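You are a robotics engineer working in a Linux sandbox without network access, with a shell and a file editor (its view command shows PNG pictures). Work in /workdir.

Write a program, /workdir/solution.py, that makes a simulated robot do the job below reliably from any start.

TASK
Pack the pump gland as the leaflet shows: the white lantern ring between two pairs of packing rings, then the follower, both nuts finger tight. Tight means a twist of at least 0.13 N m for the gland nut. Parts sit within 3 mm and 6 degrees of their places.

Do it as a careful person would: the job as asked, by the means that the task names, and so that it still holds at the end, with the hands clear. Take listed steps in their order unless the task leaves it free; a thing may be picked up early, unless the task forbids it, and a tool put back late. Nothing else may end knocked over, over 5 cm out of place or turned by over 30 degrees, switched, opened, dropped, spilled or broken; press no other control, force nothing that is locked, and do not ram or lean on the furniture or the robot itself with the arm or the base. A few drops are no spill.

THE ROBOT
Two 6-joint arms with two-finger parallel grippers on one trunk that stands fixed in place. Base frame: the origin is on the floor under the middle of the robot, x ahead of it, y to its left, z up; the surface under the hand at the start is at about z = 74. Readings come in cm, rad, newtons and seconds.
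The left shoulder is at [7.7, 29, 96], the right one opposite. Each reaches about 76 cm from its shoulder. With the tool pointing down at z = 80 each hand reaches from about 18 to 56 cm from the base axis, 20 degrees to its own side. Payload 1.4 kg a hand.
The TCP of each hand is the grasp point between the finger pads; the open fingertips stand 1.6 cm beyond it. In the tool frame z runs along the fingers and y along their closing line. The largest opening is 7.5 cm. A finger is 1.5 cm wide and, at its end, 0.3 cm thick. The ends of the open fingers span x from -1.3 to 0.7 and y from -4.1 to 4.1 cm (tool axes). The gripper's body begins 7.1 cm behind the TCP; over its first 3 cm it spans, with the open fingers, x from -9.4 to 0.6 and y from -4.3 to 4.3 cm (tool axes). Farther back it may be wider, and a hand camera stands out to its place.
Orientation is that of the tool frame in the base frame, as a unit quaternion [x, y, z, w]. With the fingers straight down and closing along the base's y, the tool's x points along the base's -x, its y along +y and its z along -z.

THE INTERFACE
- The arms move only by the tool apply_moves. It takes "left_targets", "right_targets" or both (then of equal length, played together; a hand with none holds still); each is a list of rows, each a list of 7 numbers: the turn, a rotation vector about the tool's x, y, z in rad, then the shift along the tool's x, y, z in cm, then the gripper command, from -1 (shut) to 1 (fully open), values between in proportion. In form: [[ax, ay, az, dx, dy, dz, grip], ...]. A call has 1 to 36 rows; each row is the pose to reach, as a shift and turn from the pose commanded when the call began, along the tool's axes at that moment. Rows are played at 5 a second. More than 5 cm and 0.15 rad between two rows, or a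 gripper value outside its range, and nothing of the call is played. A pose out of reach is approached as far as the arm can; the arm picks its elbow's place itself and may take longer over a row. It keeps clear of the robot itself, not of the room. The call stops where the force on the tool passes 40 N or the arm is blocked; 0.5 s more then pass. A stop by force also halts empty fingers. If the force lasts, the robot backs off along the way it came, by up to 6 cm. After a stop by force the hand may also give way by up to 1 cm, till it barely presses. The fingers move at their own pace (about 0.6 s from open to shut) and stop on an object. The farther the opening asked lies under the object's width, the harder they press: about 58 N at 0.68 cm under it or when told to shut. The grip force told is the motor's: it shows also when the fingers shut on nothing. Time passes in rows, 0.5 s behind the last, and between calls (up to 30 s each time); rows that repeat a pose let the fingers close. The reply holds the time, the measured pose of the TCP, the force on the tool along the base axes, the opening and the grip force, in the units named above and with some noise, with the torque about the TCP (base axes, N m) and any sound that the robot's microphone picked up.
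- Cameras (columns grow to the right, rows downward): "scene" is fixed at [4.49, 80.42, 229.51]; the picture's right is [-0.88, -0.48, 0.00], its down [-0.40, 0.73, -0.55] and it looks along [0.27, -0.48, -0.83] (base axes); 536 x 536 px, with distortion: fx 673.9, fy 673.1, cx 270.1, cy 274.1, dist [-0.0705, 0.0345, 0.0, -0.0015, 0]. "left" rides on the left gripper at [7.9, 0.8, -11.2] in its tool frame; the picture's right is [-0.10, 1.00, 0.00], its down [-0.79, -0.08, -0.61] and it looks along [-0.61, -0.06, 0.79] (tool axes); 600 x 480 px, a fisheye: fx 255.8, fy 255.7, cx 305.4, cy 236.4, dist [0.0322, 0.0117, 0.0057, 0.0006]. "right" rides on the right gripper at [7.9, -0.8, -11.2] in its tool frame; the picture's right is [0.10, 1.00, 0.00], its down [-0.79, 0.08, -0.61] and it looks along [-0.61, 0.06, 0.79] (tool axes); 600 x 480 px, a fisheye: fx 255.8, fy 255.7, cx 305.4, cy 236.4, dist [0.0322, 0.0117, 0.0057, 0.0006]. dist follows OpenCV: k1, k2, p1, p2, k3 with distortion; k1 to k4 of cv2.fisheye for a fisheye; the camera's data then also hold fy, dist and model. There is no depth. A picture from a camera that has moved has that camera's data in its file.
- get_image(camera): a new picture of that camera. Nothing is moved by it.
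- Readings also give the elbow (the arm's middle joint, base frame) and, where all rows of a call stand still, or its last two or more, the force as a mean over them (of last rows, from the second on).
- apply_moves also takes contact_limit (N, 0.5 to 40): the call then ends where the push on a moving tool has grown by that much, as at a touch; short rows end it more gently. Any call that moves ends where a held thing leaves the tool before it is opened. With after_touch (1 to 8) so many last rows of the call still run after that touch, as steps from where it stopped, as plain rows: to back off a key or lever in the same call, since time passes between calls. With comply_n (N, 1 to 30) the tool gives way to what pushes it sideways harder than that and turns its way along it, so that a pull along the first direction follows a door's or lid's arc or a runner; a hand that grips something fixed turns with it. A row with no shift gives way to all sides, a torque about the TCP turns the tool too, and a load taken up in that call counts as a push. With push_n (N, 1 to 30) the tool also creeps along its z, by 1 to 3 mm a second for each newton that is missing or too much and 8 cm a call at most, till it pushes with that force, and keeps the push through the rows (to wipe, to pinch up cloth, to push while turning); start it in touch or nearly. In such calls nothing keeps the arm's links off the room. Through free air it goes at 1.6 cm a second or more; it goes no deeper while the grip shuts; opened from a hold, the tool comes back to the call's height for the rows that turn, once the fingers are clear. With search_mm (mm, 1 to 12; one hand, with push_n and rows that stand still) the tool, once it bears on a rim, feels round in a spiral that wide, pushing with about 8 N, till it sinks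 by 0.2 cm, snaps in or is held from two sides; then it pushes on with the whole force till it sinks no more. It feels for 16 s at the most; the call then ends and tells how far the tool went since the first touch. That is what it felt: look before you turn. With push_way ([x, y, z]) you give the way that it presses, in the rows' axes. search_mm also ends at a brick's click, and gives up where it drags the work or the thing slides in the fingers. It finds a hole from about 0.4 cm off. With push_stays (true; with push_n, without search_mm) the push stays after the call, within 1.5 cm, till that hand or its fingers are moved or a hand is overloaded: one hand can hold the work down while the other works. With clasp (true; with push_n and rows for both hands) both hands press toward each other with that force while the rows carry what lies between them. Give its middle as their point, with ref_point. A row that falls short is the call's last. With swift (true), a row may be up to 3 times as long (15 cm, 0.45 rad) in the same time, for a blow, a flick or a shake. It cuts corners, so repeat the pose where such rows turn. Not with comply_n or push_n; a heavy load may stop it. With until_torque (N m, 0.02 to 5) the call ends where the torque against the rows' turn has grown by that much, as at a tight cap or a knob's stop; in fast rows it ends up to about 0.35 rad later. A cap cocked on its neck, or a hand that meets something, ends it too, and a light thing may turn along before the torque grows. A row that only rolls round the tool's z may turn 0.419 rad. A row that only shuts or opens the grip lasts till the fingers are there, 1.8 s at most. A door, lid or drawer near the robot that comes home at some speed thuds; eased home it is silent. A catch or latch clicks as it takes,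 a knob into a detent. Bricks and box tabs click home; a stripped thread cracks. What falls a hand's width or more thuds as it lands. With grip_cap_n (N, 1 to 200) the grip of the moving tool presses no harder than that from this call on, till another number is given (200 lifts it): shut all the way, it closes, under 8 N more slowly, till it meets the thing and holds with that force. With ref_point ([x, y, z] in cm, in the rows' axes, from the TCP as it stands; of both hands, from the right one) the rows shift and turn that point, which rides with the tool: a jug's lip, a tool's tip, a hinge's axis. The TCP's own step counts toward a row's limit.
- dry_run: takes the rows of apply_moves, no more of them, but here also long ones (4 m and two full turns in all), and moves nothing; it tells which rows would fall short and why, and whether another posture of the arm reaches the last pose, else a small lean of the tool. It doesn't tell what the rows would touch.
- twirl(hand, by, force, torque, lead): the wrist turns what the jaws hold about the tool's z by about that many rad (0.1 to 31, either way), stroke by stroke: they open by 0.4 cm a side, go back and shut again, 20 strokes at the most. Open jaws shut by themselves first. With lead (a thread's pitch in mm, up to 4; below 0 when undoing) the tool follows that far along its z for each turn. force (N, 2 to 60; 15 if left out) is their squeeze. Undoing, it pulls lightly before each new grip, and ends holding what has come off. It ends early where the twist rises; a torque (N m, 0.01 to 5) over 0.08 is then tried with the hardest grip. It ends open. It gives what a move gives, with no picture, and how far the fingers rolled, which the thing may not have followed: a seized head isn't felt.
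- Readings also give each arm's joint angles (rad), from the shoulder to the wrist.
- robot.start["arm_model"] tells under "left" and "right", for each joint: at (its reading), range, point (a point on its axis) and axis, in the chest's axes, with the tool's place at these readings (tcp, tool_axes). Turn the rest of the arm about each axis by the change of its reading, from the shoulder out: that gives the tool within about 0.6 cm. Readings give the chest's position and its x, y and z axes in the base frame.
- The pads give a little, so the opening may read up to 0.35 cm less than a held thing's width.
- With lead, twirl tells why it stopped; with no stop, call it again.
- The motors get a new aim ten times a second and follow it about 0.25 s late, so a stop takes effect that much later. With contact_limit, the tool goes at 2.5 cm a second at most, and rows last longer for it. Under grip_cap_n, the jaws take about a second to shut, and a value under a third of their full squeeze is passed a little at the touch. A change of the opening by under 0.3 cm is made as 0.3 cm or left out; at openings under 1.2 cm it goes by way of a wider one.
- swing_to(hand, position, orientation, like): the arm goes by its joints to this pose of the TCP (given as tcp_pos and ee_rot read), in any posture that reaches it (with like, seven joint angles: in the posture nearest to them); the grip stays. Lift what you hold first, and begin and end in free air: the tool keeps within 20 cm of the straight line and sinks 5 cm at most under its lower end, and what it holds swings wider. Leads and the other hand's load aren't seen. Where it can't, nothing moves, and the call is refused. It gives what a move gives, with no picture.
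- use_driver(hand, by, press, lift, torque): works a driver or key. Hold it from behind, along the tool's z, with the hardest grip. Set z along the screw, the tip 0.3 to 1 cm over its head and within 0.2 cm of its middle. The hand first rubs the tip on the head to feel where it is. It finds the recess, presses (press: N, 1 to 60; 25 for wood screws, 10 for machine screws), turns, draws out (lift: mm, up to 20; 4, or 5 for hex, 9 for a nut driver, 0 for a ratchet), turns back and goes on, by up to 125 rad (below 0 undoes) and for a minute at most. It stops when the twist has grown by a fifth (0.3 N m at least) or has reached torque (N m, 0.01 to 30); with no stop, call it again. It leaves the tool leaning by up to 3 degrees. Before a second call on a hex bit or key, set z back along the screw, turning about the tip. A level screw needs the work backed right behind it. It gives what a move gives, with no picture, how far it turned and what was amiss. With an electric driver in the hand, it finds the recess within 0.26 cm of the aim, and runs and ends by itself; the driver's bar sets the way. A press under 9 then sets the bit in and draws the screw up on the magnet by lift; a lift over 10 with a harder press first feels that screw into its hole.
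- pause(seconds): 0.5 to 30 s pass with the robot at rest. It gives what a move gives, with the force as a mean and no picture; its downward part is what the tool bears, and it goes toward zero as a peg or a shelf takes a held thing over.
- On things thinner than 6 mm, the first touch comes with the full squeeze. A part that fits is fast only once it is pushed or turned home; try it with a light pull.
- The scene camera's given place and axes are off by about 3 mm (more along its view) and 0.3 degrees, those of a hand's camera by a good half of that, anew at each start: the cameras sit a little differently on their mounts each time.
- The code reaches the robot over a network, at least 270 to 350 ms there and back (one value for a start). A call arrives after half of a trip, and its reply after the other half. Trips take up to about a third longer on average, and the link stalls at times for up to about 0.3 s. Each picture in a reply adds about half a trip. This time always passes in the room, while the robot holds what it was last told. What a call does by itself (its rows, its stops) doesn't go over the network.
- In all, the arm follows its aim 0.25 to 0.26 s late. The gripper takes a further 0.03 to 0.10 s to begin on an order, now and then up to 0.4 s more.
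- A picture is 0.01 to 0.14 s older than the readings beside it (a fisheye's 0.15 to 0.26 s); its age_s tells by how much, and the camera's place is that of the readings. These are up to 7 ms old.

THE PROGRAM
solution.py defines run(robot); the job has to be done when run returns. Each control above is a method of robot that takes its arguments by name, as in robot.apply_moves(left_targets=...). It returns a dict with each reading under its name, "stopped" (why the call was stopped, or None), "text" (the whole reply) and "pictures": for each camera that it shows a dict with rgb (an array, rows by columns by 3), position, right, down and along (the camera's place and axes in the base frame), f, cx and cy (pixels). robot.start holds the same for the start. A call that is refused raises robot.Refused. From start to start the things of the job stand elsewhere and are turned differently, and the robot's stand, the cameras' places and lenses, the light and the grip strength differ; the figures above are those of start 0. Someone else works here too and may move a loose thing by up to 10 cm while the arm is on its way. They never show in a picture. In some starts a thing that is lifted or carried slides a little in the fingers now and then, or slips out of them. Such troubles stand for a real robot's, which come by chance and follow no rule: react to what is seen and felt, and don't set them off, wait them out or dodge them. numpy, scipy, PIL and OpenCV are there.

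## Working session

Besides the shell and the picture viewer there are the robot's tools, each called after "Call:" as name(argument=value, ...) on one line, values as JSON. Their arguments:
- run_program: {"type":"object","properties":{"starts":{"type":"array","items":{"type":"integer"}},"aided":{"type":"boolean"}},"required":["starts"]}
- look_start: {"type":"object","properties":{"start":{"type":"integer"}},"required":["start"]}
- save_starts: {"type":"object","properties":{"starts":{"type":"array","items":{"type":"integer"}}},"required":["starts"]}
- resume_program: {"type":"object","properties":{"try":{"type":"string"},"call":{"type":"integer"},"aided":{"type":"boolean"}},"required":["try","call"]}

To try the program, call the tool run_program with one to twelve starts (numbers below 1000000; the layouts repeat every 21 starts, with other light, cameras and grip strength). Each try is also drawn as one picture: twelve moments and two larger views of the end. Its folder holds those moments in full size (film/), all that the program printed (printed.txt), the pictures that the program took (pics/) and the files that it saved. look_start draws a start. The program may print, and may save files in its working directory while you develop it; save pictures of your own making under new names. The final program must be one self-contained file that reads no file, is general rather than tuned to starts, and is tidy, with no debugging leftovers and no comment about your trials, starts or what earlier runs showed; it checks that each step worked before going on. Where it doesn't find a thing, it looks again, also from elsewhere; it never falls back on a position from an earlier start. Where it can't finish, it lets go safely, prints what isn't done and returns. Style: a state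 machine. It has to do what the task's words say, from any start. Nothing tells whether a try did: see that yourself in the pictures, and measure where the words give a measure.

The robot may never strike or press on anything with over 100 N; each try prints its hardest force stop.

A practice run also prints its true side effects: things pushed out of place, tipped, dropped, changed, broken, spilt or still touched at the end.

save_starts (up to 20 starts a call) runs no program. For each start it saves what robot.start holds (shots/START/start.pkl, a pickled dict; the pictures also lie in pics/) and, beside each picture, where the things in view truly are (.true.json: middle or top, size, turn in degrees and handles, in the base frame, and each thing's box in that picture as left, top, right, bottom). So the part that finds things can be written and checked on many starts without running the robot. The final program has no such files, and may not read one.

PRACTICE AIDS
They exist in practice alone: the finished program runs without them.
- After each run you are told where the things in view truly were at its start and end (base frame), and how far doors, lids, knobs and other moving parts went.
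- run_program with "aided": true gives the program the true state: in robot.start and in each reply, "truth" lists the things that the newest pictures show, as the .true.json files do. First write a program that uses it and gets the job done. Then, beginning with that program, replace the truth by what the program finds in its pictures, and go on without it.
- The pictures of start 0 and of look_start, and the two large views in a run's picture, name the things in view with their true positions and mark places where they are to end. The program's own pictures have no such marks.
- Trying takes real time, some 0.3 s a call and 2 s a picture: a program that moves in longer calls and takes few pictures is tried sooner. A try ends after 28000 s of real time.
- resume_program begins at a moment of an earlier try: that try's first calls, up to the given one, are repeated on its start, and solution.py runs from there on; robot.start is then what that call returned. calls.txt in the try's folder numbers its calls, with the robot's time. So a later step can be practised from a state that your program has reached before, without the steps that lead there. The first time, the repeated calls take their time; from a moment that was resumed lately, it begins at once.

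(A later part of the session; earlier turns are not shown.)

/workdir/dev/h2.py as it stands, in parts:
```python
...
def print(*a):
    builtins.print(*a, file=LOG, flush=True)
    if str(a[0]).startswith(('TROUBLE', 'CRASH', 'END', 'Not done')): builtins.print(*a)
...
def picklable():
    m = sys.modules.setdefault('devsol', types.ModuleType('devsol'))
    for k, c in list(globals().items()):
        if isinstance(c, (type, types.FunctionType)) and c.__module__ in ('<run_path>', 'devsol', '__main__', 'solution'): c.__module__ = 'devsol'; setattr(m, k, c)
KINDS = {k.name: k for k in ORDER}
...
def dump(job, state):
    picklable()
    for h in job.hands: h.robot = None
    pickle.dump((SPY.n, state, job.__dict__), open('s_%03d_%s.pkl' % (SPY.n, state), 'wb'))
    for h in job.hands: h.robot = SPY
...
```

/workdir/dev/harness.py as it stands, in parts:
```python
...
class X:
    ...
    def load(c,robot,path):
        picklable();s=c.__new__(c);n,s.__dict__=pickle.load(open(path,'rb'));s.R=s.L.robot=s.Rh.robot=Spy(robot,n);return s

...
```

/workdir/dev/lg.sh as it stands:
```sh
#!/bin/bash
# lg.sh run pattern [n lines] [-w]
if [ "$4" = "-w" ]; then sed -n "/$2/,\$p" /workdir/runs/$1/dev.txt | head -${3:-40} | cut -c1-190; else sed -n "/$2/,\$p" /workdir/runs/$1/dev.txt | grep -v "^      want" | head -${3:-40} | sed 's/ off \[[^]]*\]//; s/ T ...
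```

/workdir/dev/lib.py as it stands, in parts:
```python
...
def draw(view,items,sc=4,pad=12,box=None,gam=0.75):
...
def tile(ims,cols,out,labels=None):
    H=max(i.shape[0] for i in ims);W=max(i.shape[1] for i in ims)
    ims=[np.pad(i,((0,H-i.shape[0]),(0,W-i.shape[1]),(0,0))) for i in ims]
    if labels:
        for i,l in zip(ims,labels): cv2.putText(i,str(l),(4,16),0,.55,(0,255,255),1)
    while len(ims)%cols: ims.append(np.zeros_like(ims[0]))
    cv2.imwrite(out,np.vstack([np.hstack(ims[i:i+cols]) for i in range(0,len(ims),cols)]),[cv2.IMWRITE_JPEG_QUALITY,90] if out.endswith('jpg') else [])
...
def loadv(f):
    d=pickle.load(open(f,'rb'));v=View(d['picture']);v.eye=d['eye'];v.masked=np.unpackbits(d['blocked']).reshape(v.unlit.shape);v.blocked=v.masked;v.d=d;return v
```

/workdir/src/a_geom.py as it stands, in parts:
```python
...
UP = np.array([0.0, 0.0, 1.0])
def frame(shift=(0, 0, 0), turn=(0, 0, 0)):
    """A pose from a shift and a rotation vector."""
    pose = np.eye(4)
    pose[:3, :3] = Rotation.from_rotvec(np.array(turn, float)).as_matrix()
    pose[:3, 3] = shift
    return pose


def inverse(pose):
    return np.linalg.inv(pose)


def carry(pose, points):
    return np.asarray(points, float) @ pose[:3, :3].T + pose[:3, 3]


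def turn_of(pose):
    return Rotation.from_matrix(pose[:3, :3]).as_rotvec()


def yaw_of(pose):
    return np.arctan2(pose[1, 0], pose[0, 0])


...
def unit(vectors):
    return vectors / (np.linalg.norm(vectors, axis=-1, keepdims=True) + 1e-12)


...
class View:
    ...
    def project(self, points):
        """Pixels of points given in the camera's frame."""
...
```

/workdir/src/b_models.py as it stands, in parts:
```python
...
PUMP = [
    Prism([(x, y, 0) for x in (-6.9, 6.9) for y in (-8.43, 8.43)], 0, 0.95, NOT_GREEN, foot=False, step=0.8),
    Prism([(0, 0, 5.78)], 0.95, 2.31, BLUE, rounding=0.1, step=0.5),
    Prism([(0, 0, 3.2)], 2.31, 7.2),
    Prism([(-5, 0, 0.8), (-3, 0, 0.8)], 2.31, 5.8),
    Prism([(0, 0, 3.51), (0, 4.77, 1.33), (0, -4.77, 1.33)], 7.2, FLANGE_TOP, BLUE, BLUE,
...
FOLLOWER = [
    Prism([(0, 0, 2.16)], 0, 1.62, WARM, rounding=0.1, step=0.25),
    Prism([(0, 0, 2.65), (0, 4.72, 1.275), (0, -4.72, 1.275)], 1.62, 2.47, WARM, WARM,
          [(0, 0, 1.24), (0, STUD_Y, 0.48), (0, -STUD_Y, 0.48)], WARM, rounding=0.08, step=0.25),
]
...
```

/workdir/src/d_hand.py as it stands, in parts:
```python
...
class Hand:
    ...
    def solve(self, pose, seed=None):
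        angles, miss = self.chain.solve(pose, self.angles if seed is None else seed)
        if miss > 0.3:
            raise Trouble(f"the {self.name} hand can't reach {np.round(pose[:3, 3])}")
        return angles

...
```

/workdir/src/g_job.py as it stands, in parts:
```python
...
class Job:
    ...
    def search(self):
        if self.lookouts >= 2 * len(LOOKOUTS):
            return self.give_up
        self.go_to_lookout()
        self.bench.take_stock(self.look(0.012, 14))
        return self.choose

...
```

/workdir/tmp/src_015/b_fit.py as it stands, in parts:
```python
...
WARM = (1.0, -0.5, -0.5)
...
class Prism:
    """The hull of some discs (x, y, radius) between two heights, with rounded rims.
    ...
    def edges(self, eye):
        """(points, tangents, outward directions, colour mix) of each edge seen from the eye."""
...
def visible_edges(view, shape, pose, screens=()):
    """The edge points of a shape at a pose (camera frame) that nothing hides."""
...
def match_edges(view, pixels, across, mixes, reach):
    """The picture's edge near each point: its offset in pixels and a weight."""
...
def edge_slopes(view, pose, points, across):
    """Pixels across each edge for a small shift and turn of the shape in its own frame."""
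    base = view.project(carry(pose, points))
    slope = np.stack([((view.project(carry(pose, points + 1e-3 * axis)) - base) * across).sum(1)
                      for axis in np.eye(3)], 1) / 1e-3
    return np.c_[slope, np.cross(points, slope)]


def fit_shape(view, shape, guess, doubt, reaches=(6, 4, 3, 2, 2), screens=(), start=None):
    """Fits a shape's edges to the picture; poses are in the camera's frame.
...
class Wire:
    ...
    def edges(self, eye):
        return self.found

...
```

Call:
run_program(starts=[26,34,36,38,48,54], aided=true)

```text
start 26: the program ran to its end; ended at 470 s after 262 calls; force stops 0; side effects: none; picture: runs/023_start26/film.png
truly, at the start (base frame, cm): packing ring middle [43.3, 7.0, 74.5], turned -100.0 degrees; packing ring middle [35.6, 14.0, 74.5], turned -89.0 degrees; lantern ring middle [54.1, 4.3, 74.7], turned -99.0 degrees; packing ring middle [51.6, 14.5, 74.5], turned -54.0 degrees; packing ring middle [45.8, 23.0, 74.5], turned -98.0 degrees; gland follower middle [56.7, -26.0, 75.3], turned -42.0 degrees; gland nut middle [46.8, -24.4, 74.5], turned -52.0 degrees; gland nut middle [42.5, -34.7, 74.5], turned -59.0 degrees
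truly, at the end (base frame, cm): packing ring middle [54.0, -10.0, 81.3], turned -79.0 degrees; gland follower middle [38.4, -10.2, 75.3], turned 33.0 degrees; gland nut middle [46.8, -24.4, 74.5], turned -52.0 degrees; gland nut middle [42.5, -34.7, 74.5], turned -59.0 degrees
TROUBLE descend 0 12 the packing ring isn't where it should be
TROUBLE align 2 87 the right arm was stopped: stopped in row 7 (right hand): the held thing left the tool; the commanded pose is now the measured one
TROUBLE thread_shaft 3 150 the packing ring didn't go over the shaft
TROUBLE thread_shaft 4 192 the packing ring didn't go over the shaft
TROUBLE thread_shaft 5 231 the follower didn't go over the shaft
TROUBLE thread_shaft 5 244 the follower didn't go over the shaft
TROUBLE thread_shaft 5 253 the follower didn't go over the shaft
Not done: follower, nut, nut, tightening the nuts
END done 5 t 469.6 pump (array([ 53.91, -10.06]), np.float64(-1.1))

start 34: the program ran to its end; ended at 396 s after 193 calls; force stops 0; side effects: none; picture: runs/023_start34/film.png
truly, at the start (base frame, cm): packing ring middle [34.8, 5.4, 74.5], turned -96.0 degrees; packing ring middle [40.1, 20.4, 74.5], turned -90.0 degrees; lantern ring middle [54.7, 9.9, 74.7], turned -108.0 degrees; packing ring middle [65.6, -3.6, 74.5], turned -68.0 degrees; packing ring middle [56.2, 26.2, 74.5], turned -117.0 degrees; gland follower middle [59.7, -36.2, 75.3], turned -47.0 degrees; gland nut middle [48.1, -22.8, 74.5], turned -108.0 degrees; gland nut middle [43.9, -38.5, 74.5], turned -75.0 degrees
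truly, at the end (base frame, cm): packing ring middle [65.6, -3.6, 74.5], turned -68.0 degrees; packing ring middle [54.0, -10.0, 80.3], turned -153.0 degrees; gland follower middle [59.7, -36.2, 75.3], turned -47.0 degrees; gland nut middle [48.1, -22.8, 74.5], turned -108.0 degrees; gland nut middle [43.9, -38.5, 74.5], turned -75.0 degrees
TROUBLE thread_shaft 1 66 the packing ring didn't go over the shaft
Not done: packing ring, follower, nut, nut, tightening the nuts
END done 4 t 395.5 pump (array([ 55.22, -10.4 ]), np.float64(-1.6))

start 36: the program ran to its end; ended at 1199 s after 557 calls; force stops 0; side effects: none; picture: runs/023_start36/film.png
truly, at the start (base frame, cm): packing ring middle [48.1, 4.4, 74.5], turned -90.0 degrees; packing ring middle [41.6, 9.6, 74.5], turned -72.0 degrees; lantern ring middle [55.4, 11.0, 74.7], turned -98.0 degrees; packing ring middle [68.5, 4.2, 74.5], turned -78.0 degrees; packing ring middle [55.8, 18.9, 74.5], turned -104.0 degrees; gland follower middle [63.3, -23.1, 75.3], turned -81.0 degrees; gland nut middle [42.1, -25.1, 74.5], turned -87.0 degrees; gland nut middle [55.9, -32.9, 74.5], turned -97.0 degrees
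truly, at the end (base frame, cm): packing ring middle [54.0, -10.0, 81.3], turned -88.0 degrees; gland follower middle [54.1, -10.0, 83.1], turned -90.0 degrees; gland nut middle [54.0, -5.2, 84.9], turned 66.0 degrees; gland nut middle [54.0, -14.8, 84.9], turned -108.0 degrees
TROUBLE descend 1 38 the packing ring isn't where it should be
TROUBLE start_nut 6 247 the nut hasn't caught the thread
TROUBLE start_nut 6 284 the nut hasn't caught the thread
TROUBLE start_nut 6 308 the nut hasn't caught the thread
END done 8 t 1198.6 pump (array([ 54.51, -10.73]), np.float64(-2.3))

start 38: the program ran to its end; ended at 981 s after 461 calls; force stops 0; side effects: none; picture: runs/023_start38/film.png
truly, at the start (base frame, cm): packing ring middle [39.5, 2.9, 74.5], turned -119.0 degrees; packing ring middle [38.5, 15.7, 74.5], turned -110.0 degrees; lantern ring middle [55.8, 7.1, 74.7], turned -80.0 degrees; packing ring middle [61.1, 15.3, 74.5], turned -83.0 degrees; packing ring middle [45.1, 21.1, 74.5], turned -90.0 degrees; gland follower middle [57.8, -38.7, 75.3], turned -71.0 degrees; gland nut middle [37.6, -25.0, 74.5], turned -63.0 degrees; gland nut middle [35.3, -37.7, 74.5], turned -61.0 degrees
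truly, at the end (base frame, cm): packing ring middle [54.0, -9.9, 81.3], turned -106.0 degrees; gland follower middle [54.0, -10.0, 83.1], turned 91.0 degrees; gland nut middle [54.0, -14.8, 84.8], turned 157.0 degrees; gland nut middle [54.0, -5.2, 85.1], turned 87.0 degrees
TROUBLE grip_nut 6 270 the nut isn't where it should be
TROUBLE grip_nut 8 430 the nut isn't where it should be
TROUBLE grip_nut 8 437 the nut isn't where it should be
TROUBLE grip_nut 8 446 the nut isn't where it should be
TROUBLE reach_nut 8 450 no nut is seen on the stud
TROUBLE reach_nut 8 454 no nut is seen on the stud
TROUBLE reach_nut 8 458 no nut is seen on the stud
Not done: tightening the nuts
END done 8 t 981.0 pump (array([55.31, -9.32]), np.float64(2.3))

start 48: the program ran to its end; ended at 1045 s after 480 calls; force stops 0; side effects: none; picture: runs/023_start48/film.png
truly, at the start (base frame, cm): packing ring middle [47.7, 7.3, 74.5], turned -102.0 degrees; packing ring middle [41.2, 14.7, 74.5], turned -90.0 degrees; lantern ring middle [64.9, 16.8, 74.7], turned -111.0 degrees; packing ring middle [54.3, 11.1, 74.5], turned -88.0 degrees; packing ring middle [55.9, 23.1, 74.5], turned -75.0 degrees; gland follower middle [65.8, -26.2, 75.3], turned -80.0 degrees; gland nut middle [46.0, -33.7, 74.5], turned -71.0 degrees; gland nut middle [50.9, -34.4, 74.5], turned -101.0 degrees
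truly, at the end (base frame, cm): packing ring middle [54.0, -10.0, 81.3], turned -114.0 degrees; gland follower middle [54.0, -10.0, 83.1], turned -91.0 degrees; gland nut middle [54.0, -5.2, 84.9], turned 116.0 degrees; gland nut middle [54.0, -14.8, 84.8], turned 106.0 degrees
TROUBLE descend 0 12 the packing ring isn't where it should be
END done 8 t 1044.5 pump (array([ 53.92, -10.43]), np.float64(0.6))

start 54: the program ran to its end; ended at 1214 s after 568 calls; force stops 0; side effects: none; picture: runs/023_start54/film.png
truly, at the start (base frame, cm): packing ring middle [43.1, 12.0, 74.5], turned -118.0 degrees; packing ring middle [52.9, 16.7, 74.5], turned -80.0 degrees; lantern ring middle [56.0, 7.8, 74.7], turned -57.0 degrees; packing ring middle [63.1, 7.4, 74.5], turned -80.0 degrees; packing ring middle [55.0, 24.3, 74.5], turned -96.0 degrees; gland follower middle [64.1, -35.4, 75.3], turned -89.0 degrees; gland nut middle [51.1, -26.6, 74.5], turned -96.0 degrees; gland nut middle [49.1, -39.8, 74.5], turned -72.0 degrees
truly, at the end (base frame, cm): packing ring middle [54.0, -10.0, 81.3], turned -142.0 degrees; gland follower middle [54.0, -10.0, 83.1], turned -91.0 degrees; gland nut middle [54.0, -14.8, 84.9], turned -130.0 degrees; gland nut middle [54.0, -5.2, 84.9], turned 82.0 degrees
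TROUBLE descend 0 18 the packing ring isn't where it should be
TROUBLE thread_shaft 1 81 the packing ring didn't go over the shaft
TROUBLE thread_shaft 1 93 the packing ring didn't go over the shaft
TROUBLE thread_shaft 1 100 the packing ring didn't go over the shaft
TROUBLE descend 1 112 the packing ring isn't where it should be
TROUBLE descend 2 168 the fingers don't get round the lantern ring
END done 8 t 1213.6 pump (array([ 54.23, -10.48]), np.float64(-2.2))
```

```bash
cd /workdir; python dev/stats.py '023_*' | cut -c1-420; dev/lg.sh 023_start26 "== grasp done 2" 30 | cut -c1-150
```

```text
023_start26 | 0r35 d3! | 0r35 d9 a10 e1.40 | 1r35 d8 a9 e1.40 | 2r42 d9 a1! e1.11 | 2l49 d9 a11 e1.20 | 3l42 d9 a15 e0.85 thread_shaft! a9 e1.38 | 4l49 d9 a11 e1.20 thread_shaft! a9 e1.38 | 5r42 d7 a9 e0.90 thread_shaft! a11 e0.84 thread_shaft! a7 e0.79 thread_shaft!
    REACH [(42, 'r', "can't take that pose from this posture; short by 0.0 cm and 0.052 rad"), (258, 'r', "can't take that pose from this posture; short by 0.0 cm and 0.052 rad")]
023_start34 | 0r35 d9 a16 e1.45 | 1l49 d9 a7 e1.09 thread_shaft! a7 e1.18 | 2l49 d9 a14 e1.07 | 3l49 d7 a9 e1.25 search search search search search search search search search search search search search search search search search
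023_start36 | 0r35 d8 a7 e1.45 | 1r35 d3! | 1r42 d8 a6 e1.65 | 2l49 d9 a12 e1.13 | 3l49 d13 a15 e1.14 | 4l49 d5 a13 e1.11 | 5r42 d9 a18 e1.29 | 6r42 d8 a19 e0.88 start_nut! a31 e0.87 start_nut! a18 e0.90 start_nut! set_down | 6r42 d11 a9 e0.96 | 7r35 d9 a11 e1.25
    REACH [(164, 'l', "can't take that pose from this posture; short by 0.0 cm and 0.052 rad")]
023_start38 | 0r35 d8 a9 e1.37 | 1r35 d9 a9 e1.41 | 2l49 d8 a7 e1.15 | 3l49 d9 a14 e1.19 | 4l49 d9 a24 e1.23 | 5r42 d5 a7 e1.05 | 6r49 d9 a12 e1.09 grip_nut! | 7r35 d11 a21 e1.11 grip_nut! grip_nut! grip_nut! reach_nut! reach_nut! reach_nut!
023_start48 | 0r35 d3! | 0r35 d8 a10 e1.44 | 1r35 d9 a10 e1.46 | 2l49 d7 a14 e1.19 | 3l49 d8 a8 e1.19 | 4l49 d7 a13 e1.20 | 5r49 d8 set_down | 5r35 d9 a8 e1.15 | 6r42 d8 a9 e0.95 | 7r35 d9 a15 e1.18
023_start54 | 0r35 d9! | 0l49 d7 a9 e1.11 tamp_ring | 1l49 d9 a10 e1.07 thread_shaft! a10 e1.13 thread_shaft! a5 e1.15 thread_shaft! set_down | 1r28 d3! | 1l49 d9 a13 e1.09 | 2l49 d18! | 2r49 d9 a9 e1.85 | 3l49 d8 a15 e1.10 search | 4r28 d7 a10 e1.27 | 5r42 d9 a15 e1.40 | 6r42 d7 a9 e1.09 | 7r35 d13 a8 e1.29
    REACH [(46, 'l', "can't take that pose from this posture; short by 0.0 cm and 0.052 rad")]
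== grasp done 2 call 84 t 150
   #85 t153 r rows 2 F [-0.5, -0.2, 0.2] w 4.28 26.8  
   @86 pump 0.45/127 jump [0. 0. 0.] corner [ 0.21 14.49  0.38]
      part 0.72/119 [ 0.54 14.75  0.15] tilt [-0.1  0.1] yaw 0.2 inhand [0.6  0.06 2.05] TRUE [54.2, 4.2, 74.7] -99.0 0
== align done 2 call 86 t 153
   #87 t157 r rows 9 F [-0.5, 0.3, 0.7] w 0.0 44.6 STOPPED stopped in row 7 (right hand): the held thing left the tool; the commanded pose is now the 
TROUBLE align 2 87 the right arm was stopped: stopped in row 7 (right hand): the held thing left the tool; the commanded pose is now the measured one
== recover done 2 call 87 t 157
   @88 pump 0.83/132 jump [ 0.19 -0.27 -0.11] corner [ 0.51 14.31 14.63]
== choose done 2 call 88 t 157
== approach done 2 call 88 t 157
   #89 t164 r rows 21 F [4.8, -1.4, 2.5] w 5.27 0.3  
   #90 t169 l rows 20 F [-6.1, 4.0, -0.7] w 6.19 0.0  
   @91 pump 0.91/319 jump [-0.51 -0.7   0.02] corner [ 0.74 13.26 14.88]
== descend done 2 call 91 t 169 left lantern ring cost 9.3 at [55.13  3.12 73.96] head -30 lean 49 open 6.2 seat -40
   #92 t173 l rows 7 F [5.4, -2.3, 0.6] w 6.19 0.0  
   #93 t175 l rows 8 F [0.3, 1.0, 3.7] w 6.19 0.1  
   @94 pump 0.60/177 jump [0.1  0.15 0.29] corner [ 1.11 13.43  3.36]
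      part 0.79/119 [ 0.91 13.27 -0.01] tilt [-0.   0.7] yaw 1.6 inhand [ 3.35 -0.24  3.74] TRUE [54.9, 3.2, 74.7] -96.0 0
   #95 t178 l rows 6 F [1.4, -0.7, 4.4] w 6.19 0.1  
   @96 pump 0.45/121 jump [0. 0. 0.] corner [ 0.96 13.49  0.95]
      part 0.87/119 [ 0.89 13.25 -0.  ] tilt [-0.2  0.4] yaw 1.6 inhand [ 1.44 -0.24  2.26] TRUE [54.9, 3.2, 74.7] -96.0 0
   #97 t180 l rows 5 F [-4.0, 3.8, 3.5] w 6.19 0.1  
   #98 t182 l rows 4 F [-2.9, 1.8, 2.1] w 6.19 0.1  
   #99 t184 l rows 4 F [-3.1, 2.4, 1.3] w 6.19 0.0  
   @100 pump 0.46/116 jump [0. 0. 0.] corner [ 0.83 13.5   0.27]
      part 0.86/119 [ 1.02 13.3   0.  ] tilt [-0.3  0.4] yaw 1.5 inhand [ 0.78 -0.09  1.98] TRUE [54.9, 3.2, 74.7] -96.0 0
== grasp done 2 call 100 t 184
   #101 t186 l rows 2 F [-2.7, 2.0, 2.6] w 4.28 25.9  
   @102 pump 0.48/135 jump [0. 0. 0.] corner [ 0.81 13.55  0.24]
```

```bash
cd /workdir && cat > dev/dips.py <<'E'
import re,glob,sys
for f in sorted(glob.glob('/workdir/runs/%s/dev.txt'%sys.argv[1])):
    L=open(f).read().split('\n')
    plan=''
    for i,l in enumerate(L):
        if l.startswith('== descend'): m=re.search(r' (\w)\w+ [\w ]+ cost.*lean (\d+)',l); plan=m.group(1)+m.group(2)
        m=re.match(r'== (thread_shaft|start_nut) done (\d) call (\d+)',l)
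        if m:
            part=lambda ls:next((x for x in ls if x.startswith('      part')),'')
            a,b=part(L[i::-1]),part(L[i:])
            g=lambda x:re.search(r'part (\S+) \[(.*?)\] tilt \[(.*?)\].*TRUE \[(.*?)\] (\S+) (\S+)',x)
            end=next(x for x in L[i+1:] if x.startswith(('==','TROUBLE')))
            s=lambda x:'[%s] t[%s] T[%s] %s'%(' '.join(x.group(2).split()),' '.join(x.group(3).split()),x.group(4).replace(',',''),x.group(6)) if x else '?'
            if len(sys.argv)>2 and not end.startswith('TR'): continue
            print(f.split('/')[-2][4:].replace('start',''),m.group(2),m.group(3),plan,s(g(a)),'->',s(g(b)),'FAIL' if end.startswith('TR') else '')
E
python dev/dips.py '023_*'
```

```text
26 0 37 d35 [0.04 0.07 12.12] t[0.9 0.4] T[54.0 -9.9 86.7] 2 -> [0.02 0.02 10.35] t[1.9 1.] T[54.0 -10.0 84.9] 3 
26 1 66 d35 [0.06 0.14 12.18] t[0.9 0.2] T[54.0 -9.9 86.7] 1 -> [0.01 0.02 10.25] t[2. 0.9] T[54.0 -10.0 84.8] 2 
26 2 113 d49 [0.15 -0.04 12.15] t[0.6 -0.3] T[54.1 -10.0 86.9] 1 -> [0.03 0.04 10.68] t[1.8 -1.4] T[54.0 -9.9 85.4] 2 
26 3 148 d42 [0.09 -0.07 12.33] t[1.7 -0.8] T[54.2 -10.1 86.8] 2 -> [0.18 -0.11 11.38] t[11.1 -7.5] T[54.3 -10.2 85.9] 14 FAIL
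26 3 159 d42 [0.13 -0.04 12.3] t[-0.2 0.1] T[54.1 -10.0 86.9] 1 -> [-0.02 0.06 10.52] t[0.6 -0.5] T[54.0 -9.9 85.1] 1 
26 4 190 d49 [0.1 -0.12 12.3] t[1.1 -0.8] T[54.2 -10.2 86.8] 1 -> [0.07 -0. 11.38] t[4.5 -3.4] T[54.1 -10.1 85.9] 6 FAIL
26 4 201 d49 [0.09 -0.03 12.2] t[0.4 -0.4] T[54.1 -10.0 86.8] 1 -> [-0.01 0.06 10.43] t[1.2 -0.5] T[54.0 -9.9 85.0] 2 
26 5 229 d42 [0.12 0.06 12.04] t[0.2 -0.3] T[54.2 -10.4 87.3] 1 -> [-0.07 0.45 10.96] t[1.6 -1.4] T[54.0 -10.1 86.3] 2 FAIL
26 5 242 d42 [0.03 -0.01 12.22] t[0.6 0.] T[54.1 -10.5 87.5] 0 -> [-0.08 0.47 10.71] t[2. -1.4] T[54.0 -10.1 86.0] 2 FAIL
26 5 251 d42 [0.08 0.05 12.38] t[1. 0.6] T[54.1 -10.4 87.7] 1 -> [-0.02 0.34 11.56] t[1.8 -0.3] T[54.1 -10.2 86.9] 2 FAIL
34 0 36 d35 [0.05 0.09 12.19] t[0.5 0.1] T[54.1 -9.9 86.7] 1 -> [-0.08 -0.04 10.33] t[1.9 0.8] T[54.0 -10.0 84.8] 2 
34 1 64 d49 [0.09 -0.17 12.33] t[1.4 -0.6] T[54.2 -10.2 86.9] 2 -> [0.08 -0.08 11.47] t[2.6 -1.4] T[54.1 -10.1 86.0] 3 FAIL
34 1 73 d49 [0.09 -0.08 12.26] t[0.6 -0.4] T[54.1 -10.1 86.8] 0 -> [-0.05 0.02 10.63] t[1.1 -0.8] T[54.0 -10.0 85.2] 2 
34 2 107 d49 [0.06 -0.03 12.] t[0.7 -0.8] T[53.9 -10.0 86.7] 2 -> [0.11 -0.06 10.84] t[1.2 -1.1] T[54.0 -10.0 85.6] 2 
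34 3 134 d49 [0.01 -0.12 12.18] t[0. -0.3] T[54.0 -10.1 86.8] 1 -> [-0.08 0.01 10.28] t[0.2 0.] T[54.0 -10.0 84.8] 1 
36 0 26 d35 [0.16 0.1 12.18] t[0.6 0.2] T[54.2 -9.9 86.7] 1 -> [-0.06 -0.02 10.41] t[5. 2.1] T[54.0 -10.0 84.9] 6 
36 1 58 d42 [0.1 0.08 12.2] t[1.8 0.1] T[54.2 -9.9 86.7] 2 -> [-0.09 -0.02 10.49] t[3. 0.6] T[54.0 -10.0 85.0] 3 
36 2 91 d49 [0.01 -0.02 12.33] t[-0. 0.1] T[54.2 -10.1 87.0] 0 -> [-0.14 0.1 10.1] t[1.6 -1.2] T[54.0 -10.0 84.8] 2 
36 3 130 d49 [0.06 0.06 12.05] t[0.9 -0.8] T[54.1 -10.0 86.6] 1 -> [-0.07 0.07 10.63] t[0.4 -0.2] T[54.0 -10.0 85.2] 0 
36 4 159 d49 [0.05 -0.1 12.13] t[0.3 -0.3] T[54.1 -10.1 86.7] 0 -> [-0.07 0.04 10.32] t[1.4 -1.3] T[54.0 -10.0 84.9] 2 
36 5 199 d42 [0.03 0.09 12.22] t[2. 0.5] T[54.1 -9.9 87.5] 1 -> [-0.09 -0.02 10.31] t[4.4 0.9] T[54.0 -10.0 85.5] 3 
36 6 241 d42 [-0.03 4.84 11.43] t[2.6 1.3] T[54.0 -4.9 85.9] 5 -> [-0.13 4.86 11.34] t[2.8 1.2] T[53.9 -4.9 85.9] 6 FAIL
36 6 278 d42 [0.02 4.88 11.74] t[2.2 1.] T[54.0 -4.9 86.3] 6 -> [-0.15 4.87 11.32] t[3. 1.1] T[53.9 -4.9 85.9] 6 FAIL
36 6 302 d42 [0.13 4.88 11.84] t[1.8 0.6] T[54.1 -4.9 86.4] 5 -> [0.02 4.86 11.32] t[2.3 0.8] T[54.0 -4.9 85.9] 6 FAIL
36 6 338 d42 [0.05 4.77 11.73] t[0.9 1.2] T[54.1 -5.2 86.3] 4 -> [-0.03 4.71 11.04] t[1.5 3.] T[54.0 -5.2 85.6] 0 
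36 7 432 d35 [0.11 -4.86 11.85] t[-0.6 0.2] T[54.1 -14.9 86.4] 5 -> [-0.02 -4.82 11.13] t[0.3 4.3] T[54.0 -14.8 85.6] 0 
38 0 28 d35 [0.12 0.08 12.27] t[1.7 0.8] T[54.1 -9.9 86.8] 2 -> [0.03 -0.01 10.28] t[3.3 1.3] T[54.0 -10.0 84.8] 4 
38 1 57 d35 [0.06 0.14 12.28] t[-0.1 0.2] T[54.0 -9.9 86.9] 0 -> [0.05 0.02 10.24] t[0.6 0.6] T[54.0 -10.0 84.8] 1 
38 2 84 d49 [0.13 0.02 12.2] t[0.8 -0.3] T[54.1 -9.9 86.9] 2 -> [-0. 0.03 10.52] t[1.7 -1.] T[54.0 -10.0 85.2] 3 
38 3 118 d49 [0.13 0.02 12.12] t[0.9 -0.6] T[54.1 -10.0 86.7] 1 -> [-0.03 0.06 10.35] t[0.7 -0.1] T[54.0 -9.9 84.9] 1 
38 4 162 d49 [0.1 0. 12.14] t[0.3 -0.3] T[54.1 -10.0 86.7] 1 -> [-0.04 0.07 10.77] t[0.7 0.] T[54.0 -9.9 85.3] 1 
38 5 186 d42 [0.18 0.12 12.47] t[3.2 0.8] T[54.2 -9.9 87.7] 2 -> [-0.07 -0.05 10.16] t[4. 1.8] T[54.0 -10.0 85.4] 4 
38 6 222 d49 [0.04 4.82 11.64] t[1.2 0.3] T[54.1 -5.1 86.2] 1 -> [-0.04 4.7 11.07] t[1.7 1.6] T[54.0 -5.2 85.6] 0 
38 7 318 d35 [0.08 -4.82 11.68] t[1.8 1.] T[54.1 -14.9 86.2] 4 -> [-0.04 -4.81 11.16] t[2.2 3.8] T[54.0 -14.8 85.6] 0 
48 0 36 d35 [0.09 -0.03 12.08] t[-1.7 -0.5] T[54.0 -10.0 86.6] 1 -> [0. -0.01 10.36] t[-1.5 -0.5] T[54.0 -10.0 84.9] 1 
48 1 66 d35 [0.12 0.13 12.32] t[1.1 0.4] T[54.1 -9.9 86.8] 1 -> [-0.03 0.02 10.61] t[2.4 1.] T[54.0 -10.0 85.1] 3 
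48 2 99 d49 [0.01 0.04 12.31] t[2.1 -0.5] T[54.2 -10.1 87.0] 1 -> [-0.09 0.08 10.08] t[6.6 -5.7] T[54.0 -10.0 85.0] 2 
48 3 126 d49 [0.08 -0.16 12.27] t[0.6 -0.2] T[54.0 -10.1 86.9] 1 -> [0.01 0. 10.25] t[0.6 -0.3] T[54.0 -10.0 84.8] 1 
48 4 157 d49 [0.11 -0.01 12.2] t[0.6 -0.3] T[54.1 -10.0 86.8] 1 -> [0.01 -0.01 10.31] t[0.9 -0.5] T[54.0 -10.0 84.9] 1 
48 5 204 d35 [0.05 0. 12.22] t[1.1 0.4] T[54.0 -10.1 87.5] 1 -> [-0.07 0.09 10.53] t[2.4 -0.2] T[54.0 -10.0 85.8] 1 
48 6 236 d42 [0.06 4.85 11.91] t[1.7 2.2] T[54.1 -5.1 86.5] 3 -> [-0.05 4.71 11.06] t[1.9 3.6] T[54.0 -5.2 85.6] 0 
48 7 332 d35 [0.14 -4.86 11.74] t[2.1 0.5] T[54.2 -14.9 86.2] 5 -> [-0.03 -4.78 11.18] t[2.9 1.7] T[54.0 -14.8 85.7] 5 
54 0 41 d49 [0.12 -0.1 12.3] t[-0.1 0.6] T[54.2 -10.2 86.8] 1 -> [-0.04 0.04 10.34] t[4.9 -2.8] T[54.0 -10.0 84.9] 6 
54 1 79 d49 [0.08 -0.08 12.35] t[1. -0.4] T[54.2 -10.2 86.9] 1 -> [-0.01 0.03 11.42] t[2.3 -1.7] T[54.1 -10.1 86.0] 3 FAIL
54 1 91 d49 [0.01 -0.11 12.16] t[0.7 -0.6] T[54.1 -10.2 86.7] 1 -> [-0.01 -0.04 11.49] t[1.7 -1.3] T[54.1 -10.1 86.0] 2 FAIL
54 1 98 d49 [0.04 -0.09 12.36] t[1. -0.9] T[54.2 -10.2 86.9] 1 -> [-0. 0. 11.38] t[3. -2.7] T[54.1 -10.1 85.9] 4 FAIL
54 1 141 d49 [0.02 -0.06 12.15] t[0.2 0.1] T[54.1 -10.1 86.7] 1 -> [-0.11 0.07 10.51] t[0.7 -0.2] T[54.0 -10.0 85.0] 1 
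54 2 193 d49 [0.06 0.03 12.27] t[0.1 -0.2] T[54.2 -9.9 86.9] 1 -> [-0.17 -0.07 10.33] t[1.6 0.5] T[54.0 -10.0 85.0] 2 
54 3 228 d49 [0.04 -0.02 12.19] t[-0. -0.1] T[54.0 -10.0 86.7] 0 -> [-0.04 0.01 10.88] t[0.2 -0.4] T[53.9 -10.0 85.4] 0 
54 4 259 d28 [0. 0.09 11.88] t[1.4 0.3] T[54.0 -9.9 86.4] 3 -> [0.01 0.06 10.76] t[2.4 0.8] T[54.0 -10.0 85.3] 3 
54 5 294 d42 [0.06 -0.05 12.06] t[1.9 0.7] T[54.1 -10.0 87.3] 1 -> [-0.05 0.03 10.43] t[2.7 0.5] T[54.0 -10.0 85.7] 1 
54 6 325 d42 [0.03 4.89 11.54] t[-0.4 0.2] T[54.0 -5.0 86.1] 4 -> [-0.01 4.76 11.06] t[-0.1 2.7] T[54.0 -5.2 85.6] 0 
54 7 412 d35 [0.06 -4.78 11.87] t[1. 1.2] T[54.0 -14.9 86.4] 4 -> [0. -4.78 11.13] t[1.6 4.7] T[54.0 -14.8 85.6] 0 
```

```bash
cd /workdir && dev/lg.sh 023_start26 "== descend done 5" 34 | grep -v "^   #"| cut -c1-150; cat dev/mont.py | head -20; python dev/mont.py 2>&1 | tail -1; ls runs/023_start26/o_2[12]* runs/023_start36/o_2[234]*| xargs -n1 basename | tr '\n' ' '
```

```text
== descend done 5 call 211 t 373 right follower cost 9.5 at [ 56.63 -26.31  73.68] head -43 lean 42 open 7.5 seat 449
   @214 pump 0.57/77 jump [-0.01  0.06 -0.09] corner [  3.06 -15.91   3.75]
      part 0.75/221 [  2.91 -16.21  -0.08] tilt [-0.1  0.5] yaw 47.5 inhand [ 3.24 -0.37  4.5 ] TRUE [56.7, -26.0, 75.3] -42.0 0
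   @216 pump 0.45/60 jump [0. 0. 0.] corner [  2.92 -16.     1.42]
      part 0.67/224 [  2.91 -16.08   0.03] tilt [0.1 0.6] yaw 48.0 inhand [ 1.65 -0.07  2.66] TRUE [56.7, -26.0, 75.3] -42.0 0
   @218 pump 0.53/59 jump [0. 0. 0.] corner [  2.74 -16.     0.97]
      part 0.61/226 [  2.91 -16.16   0.01] tilt [-0.1  0.6] yaw 47.8 inhand [ 1.22 -0.    2.48] TRUE [56.7, -26.0, 75.3] -42.0 0
== grasp done 5 call 218 t 384
   @220 pump 0.54/59 jump [0. 0. 0.] corner [  2.71 -16.     0.88]
      part 0.56/228 [  2.91 -16.15   0.06] tilt [0.2 0.8] yaw 48.0 inhand [1.11 0.03 2.37] TRUE [56.7, -26.0, 75.3] -42.0 0
== align done 5 call 220 t 387
   @223 pump 0.69/276 jump [-0.14  0.08  0.03] corner [ 0.   -0.23 15.05]
      part 0.61/229 [-0.02  0.3  14.2 ] tilt [-0.3  0.5] yaw 178.7 inhand [0.91 0.03 2.59] TRUE [53.9, -10.2, 89.4] 89.0 1
   @227 pump 0.67/254 jump [-0.06 -0.07 -0.13] corner [ 0.07 -0.33 12.88]
      part 0.62/229 [ 0.04  0.1  12.06] tilt [0.5 0.2] yaw 179.9 inhand [0.98 0.03 2.5 ] TRUE [54.1, -10.3, 87.3] 90.0 1
   @229 pump 0.74/255 jump [ 0.01 -0.09 -0.09] corner [ 0.16 -0.46 12.89]
      part 0.61/229 [ 0.12  0.06 12.04] tilt [ 0.2 -0.3] yaw 179.9 inhand [0.92 0.04 2.58] TRUE [54.2, -10.4, 87.3] 90.0 1
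== thread_shaft done 5 call 229 t 406
   @231 pump 0.64/240 jump [-0.    0.06  0.13] corner [-0.   -0.11 11.79]
      part 0.60/229 [-0.07  0.45 10.96] tilt [ 1.6 -1.4] yaw -179.8 inhand [0.91 0.04 2.59] TRUE [54.0, -10.1, 86.3] 91.0 2
TROUBLE thread_shaft 5 231 the follower didn't go over the shaft
== recover done 5 call 231 t 410
import sys,cv2,numpy as np
out=sys.argv[1];cols=int(sys.argv[2]);sc=float(sys.argv[3]);crop=sys.argv[4];fs=sys.argv[5:]
ims=[]
for f in fs:
    im=cv2.imread(f)
    if crop!='-':
        a,b,c,d=map(int,crop.split(','));im=im[b:d,a:c]
    im=cv2.resize(im,None,fx=sc,fy=sc,interpolation=cv2.INTER_CUBIC if sc>1 else cv2.INTER_AREA)
    if ims and im.shape!=ims[0].shape: im=cv2.resize(im,ims[0].shape[1::-1])
    cv2.putText(im,f.split('/')[-1][:-4],(5,18),0,.6,(0,255,255),1);ims.append(im)
while len(ims)%cols: ims.append(np.zeros_like(ims[0]))
cv2.imwrite(out,np.vstack([np.hstack(ims[i:i+cols]) for i in range(0,len(ims),cols)]))
IndexError: list index out of range
o_211_approach.jpg o_214_descend.jpg o_216_descend.jpg o_218_descend.jpg o_220_grasp.jpg o_223_align.jpg o_227_align.jpg o_229_align.jpg o_220_descend.jpg o_222_grasp.jpg o_225_align.jpg o_229_align.jpg o_233_align.jpg o_237_align.jpg o_241_align.jpg o_243_start_nut.jpg o_245_start_nut.jpg o_247_start_nut.jpg 
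```

```bash
cd /workdir && python dev/mont.py tmp/m.jpg 2 1 - runs/023_start26/o_229_align.jpg runs/023_start36/o_241_align.jpg
```

```text
(no output)
```

View /workdir/tmp/m.jpg

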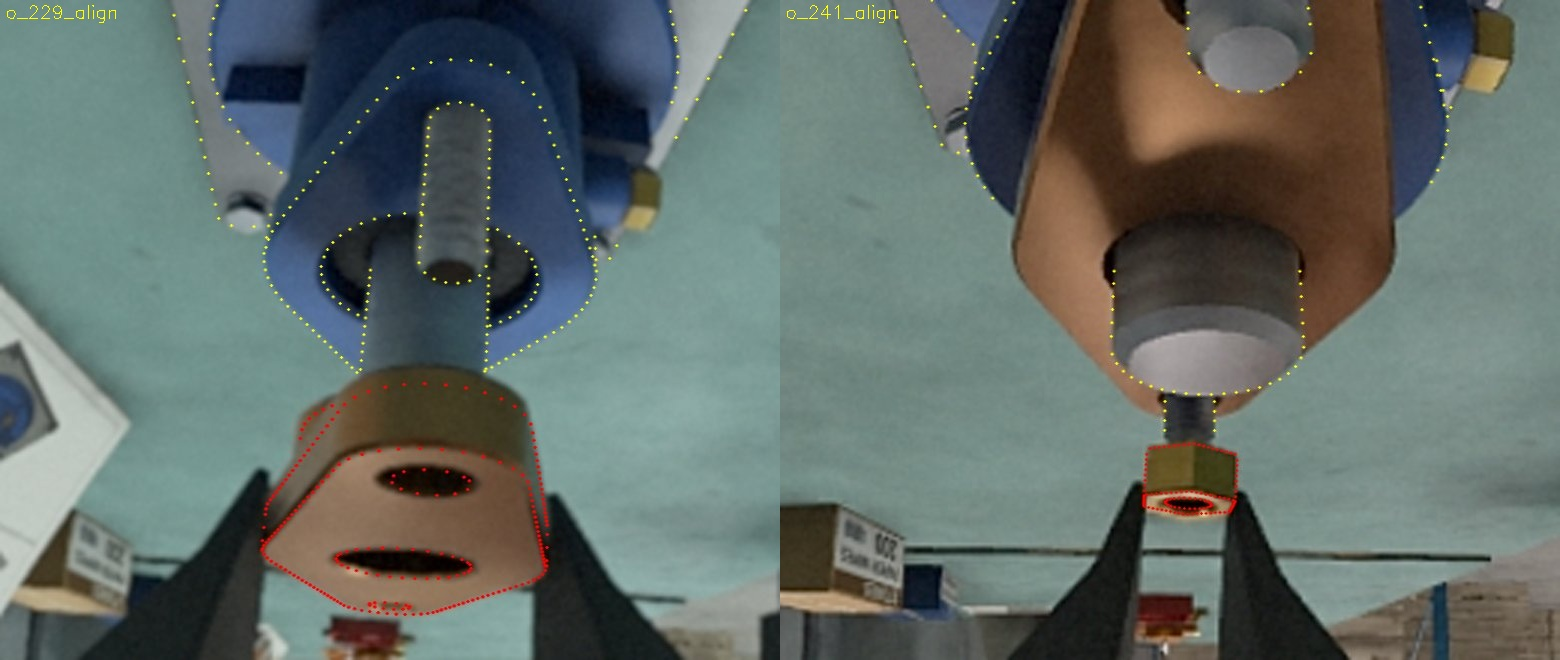

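```bash
cd /workdir && cat > tmp/fcal0.py <<'E'
exec(open('dev/lib.py').read())
import re
V=[]
for f in sorted(glob.glob('runs/02[03]_*/v_*.pkl')+glob.glob('runs/015_*/v_*.pkl')):
    d=pickle.load(open(f,'rb'))
    if d['extra']['done']!=5 or d['state'] not in('descend','grasp','align','thread_shaft','thread_studs','seat_follower'): continue
    T=[t for t in d['truth'] if 'follower' in t['name']]
    F=[x for x in d['fits'] if 'FOLLOWER' in x[0]]; P=[x for x in d['fits'] if 'PUMP' in x[0]]
    if not T or not F: continue
    V.append(dict(f=f,state=d['state'],true=T[0],pose=F[-1][1],share=F[-1][2],pump=P[0][1],pshare=P[0][2],pcount=P[0][3]))
pickle.dump(V,open('tmp/fviews.pkl','wb'))
import collections
print(collections.Counter((v['f'].split('/')[1],v['state']) for v in V)); print(V[0]['true'])
E
python tmp/fcal0.py | cut -c1-1800
```

```text
Counter({('020_start24', 'align'): 45, ('020_start31', 'align'): 23, ('023_start26', 'align'): 8, ('015_start1', 'align'): 7, ('015_start19', 'align'): 7, ('020_start24', 'descend'): 6, ('023_start48', 'descend'): 6, ('020_start31', 'descend'): 5, ('023_start36', 'align'): 5, ('015_start6', 'descend'): 4, ('015_start6', 'align'): 4, ('020_start31', 'thread_shaft'): 4, ('023_start54', 'align'): 4, ('023_start26', 'descend'): 3, ('023_start26', 'thread_shaft'): 3, ('023_start36', 'descend'): 3, ('023_start48', 'align'): 3, ('023_start54', 'descend'): 3, ('015_start1', 'descend'): 2, ('015_start1', 'thread_studs'): 2, ('015_start19', 'descend'): 2, ('015_start19', 'thread_studs'): 2, ('020_start24', 'grasp'): 2, ('020_start24', 'thread_studs'): 2, ('020_start27', 'descend'): 2, ('020_start31', 'grasp'): 2, ('020_start31', 'thread_studs'): 2, ('023_start36', 'thread_studs'): 2, ('023_start38', 'descend'): 2, ('023_start38', 'align'):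 2, ('023_start38', 'thread_studs'): 2, ('023_start48', 'grasp'): 2, ('023_start48', 'thread_studs'): 2, ('023_start54', 'thread_studs'): 2, ('015_start1', 'grasp'): 1, ('015_start1', 'thread_shaft'): 1, ('015_start1', 'seat_follower'): 1, ('015_start19', 'grasp'): 1, ('015_start19', 'thread_shaft'): 1, ('015_start19', 'seat_follower'): 1, ('015_start3', 'descend'): 1, ('015_start6', 'grasp'): 1, ('020_start24', 'thread_shaft'): 1, ('020_start24', 'seat_follower'): 1, ('020_start27', 'grasp'): 1, ('020_start31', 'seat_follower'): 1, ('023_start26', 'grasp'): 1, ('023_start36', 'grasp'): 1, ('023_start36', 'thread_shaft'): 1, ('023_start36', 'seat_follower'): 1, ('023_start38', 'grasp'): 1, ('023_start38', 'thread_shaft'): 1, ('023_start38', 'seat_follower'): 1, ('023_start48', 'thread_shaft'): 1, ('023_start48', 'seat_follower'): 1, ('023_start5
{'name': 'gland follower', 'centre': [58.0, -32.4, 75.3], 'size': [11.8, 5.2, 2.6], 'yaw': -116.0, 'tilt': 0, 'foot_top_z': [74.0, 76.6]}
```

```bash
cd /workdir && cat > tmp/fcal1.py <<'E'
exec(open('dev/lib.py').read())
import collections
V=pickle.load(open('tmp/fviews.pkl','rb')); cnt=collections.Counter(); W=[]
for v in V:
    k=(v['f'].split('/')[1],v['state']); 
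    if v['pshare']<0.6 or v['pcount']<100 or v['true']['tilt']>2: continue
    cnt[k]+=1
    if cnt[k]>2: continue
    v['view']=loadv(v['f']); v['view'].blocked=v['view'].unlit
    t=v['true']; yaw=np.radians(t['yaw']-90)
    P=inverse(v['pump'])@v['pose']; yaw+=np.pi*np.round((yaw_of(P)-yaw)/np.pi)
    c=np.array(t['centre'])-(54,-20.5 if 'start19' in v['f'] else -10,75.3)
    v['tpose']=v['pump']@frame(c,yaw*UP); v['near']=np.linalg.norm(c[:2])<2
    W.append(v)
print(len(W))
names='rs neck rm ye re top bore rh yh rnd1 rnd2'.split()
def model(p):
    rs,neck,rm,ye,re,top,bore,rh,yh,r1,r2=p
    return [Prism([(0,0,rs)],0,neck,WARM,rounding=r1,step=.25),
      Prism([(0,0,rm),(0,ye,re),(0,-ye,re)],neck,top,WARM,WARM,[(0,0,bore),(0,yh,rh),(0,-yh,rh)],WARM,rounding=r2,step=.25)]
def evaluate(shape,tag):
    E=[]
    for v in W:
        if not v['near']: continue
        pose,sh=fit_shape(v['view'],shape,v['tpose'],[.4,.4,.4,.04,.04,.04],(6,4,3,2,2),[(PUMP,v['pump'])])
        way=unit((inverse(v['pump'])[:3,:3]@v['tpose'][:3,3])*(1,1,0))
        e=(inverse(v['pump'])@pose)[:3,3]-(inverse(v['pump'])@v['tpose'])[:3,3]
        E.append((e@way,np.cross(way,e)[2],e[2],sh))
    E=np.array(E);print(tag,'depth,side,z,share mean',E.mean(0),'sd',E.std(0),'max',np.abs(E).max(0)); return E
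if __name__=='__main__':
    from scipy.optimize import minimize
    evaluate(FOLLOWER,'old')
    p=np.array([2.16,1.62,2.62,4.72,1.24,2.58,1.28,.56,4.8,.1,.08])
    for v in W: v['cur']=v['tpose']
    for it in range(6):
        shape=model(p); shapes=[model(p+0.01*np.eye(11)[i]) for i in range(11)]
        A=np.diag(1/np.square([.1]*9+[.03,.03])); b=np.zeros(11)
        for v in W:
            view=v['view']; scr=[(PUMP,v['pump'])]
            dbt=[.07,.07,.06,.02,.02,.02] if v['near'] else [.4,.4,.15,.02,.02,.03]
            pose,sh=fit_shape(view,shape,v['tpose'],dbt,(6,4,3,3) if it==0 else (3,2),scr,v['cur']); v['cur']=pose; v['sh']=sh
            pts,pix,acr,mix=visible_edges(view,shape,pose,scr)
            off,w=match_edges(view,pix,acr,mix,3 if it<3 else 2); w=w/(1+(off/(1.2 if it<3 else .6))**2)
            Jp=edge_slopes(view,pose,pts,acr); Js=np.zeros((len(pts),11)); eye=inverse(pose)[:3,3]
            for i,s in enumerate(shapes):
                q=np.concatenate([e[0] for pr in s for e in pr.edges(eye)])
                D=np.linalg.norm(pts[:,None]-q[None],axis=2); j=D.argmin(1); ok=D.min(1)<.04
                Js[:,i]=np.clip(((view.project(carry(pose,q[j]))-pix)*acr).sum(1)/.01*ok,-60,60)
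            dr=inverse(v['tpose'])@pose; dr=np.r_[dr[:3,3],turn_of(dr)]; pr=np.diag(1/np.square(dbt))
            H=Jp.T@(w[:,None]*Jp)+pr; C=Js.T@(w[:,None]*Jp); g=Jp.T@(w*off)-pr@dr
            A+=Js.T@(w[:,None]*Js)-C@np.linalg.solve(H,C.T); b+=Js.T@(w*off)-C@np.linalg.solve(H,g)
        p=p+np.linalg.solve(A,b); p[9:]=np.clip(p[9:],0.01,.3)
        print(it,dict(zip(names,p.round(3).tolist())),'share %.2f'%np.mean([v['sh'] for v in W]))
    evaluate(model(p),'new'); pickle.dump(p,open('tmp/fp.pkl','wb'))
    sel=[v for v in W if v['state'] in('align','descend')][::4][:9]
    tile([draw(v['view'],[(model(p),v['cur'],[(PUMP,v['pump'])])],sc=4,pad=8) for v in sel],3,'tmp/m.jpg',[v['f'][5:] for v in sel])
E
time python tmp/fcal1.py
```

```text
56
old depth,side,z,share mean [ 0.21 -0.02  0.    0.67] sd [0.18 0.07 0.07 0.08] max [0.54 0.19 0.16 0.86]
0 {'rs': 2.158, 'neck': 1.597, 'rm': 2.578, 'ye': 4.686, 're': 1.237, 'top': 2.559, 'bore': 1.257, 'rh': 0.546, 'yh': 4.773, 'rnd1': 0.133, 'rnd2': 0.087} share 0.71
1 {'rs': 2.16, 'neck': 1.617, 'rm': 2.559, 'ye': 4.731, 're': 1.211, 'top': 2.552, 'bore': 1.26, 'rh': 0.549, 'yh': 4.767, 'rnd1': 0.163, 'rnd2': 0.043} share 0.75
2 {'rs': 2.162, 'neck': 1.63, 'rm': 2.552, 'ye': 4.751, 're': 1.199, 'top': 2.549, 'bore': 1.263, 'rh': 0.558, 'yh': 4.765, 'rnd1': 0.175, 'rnd2': 0.022} share 0.76
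3 {'rs': 2.164, 'neck': 1.636, 'rm': 2.549, 'ye': 4.757, 're': 1.197, 'top': 2.553, 'bore': 1.265, 'rh': 0.556, 'yh': 4.768, 'rnd1': 0.18, 'rnd2': 0.017} share 0.76
4 {'rs': 2.165, 'neck': 1.639, 'rm': 2.546, 'ye': 4.76, 're': 1.194, 'top': 2.551, 'bore': 1.28, 'rh': 0.563, 'yh': 4.769, 'rnd1': 0.18, 'rnd2': 0.01} share 0.77
5 {'rs': 2.165, 'neck': 1.64, 'rm': 2.546, 'ye': 4.768, 're': 1.194, 'top': 2.554, 'bore': 1.278, 'rh': 0.56, 'yh': 4.776, 'rnd1': 0.182, 'rnd2': 0.01} share 0.76
new depth,side,z,share mean [ 0.02 -0.02 -0.    0.77] sd [0.18 0.06 0.04 0.07] max [0.51 0.16 0.13 0.89]
real	0m13.918s
user	0m13.577s
sys	0m0.519s
```

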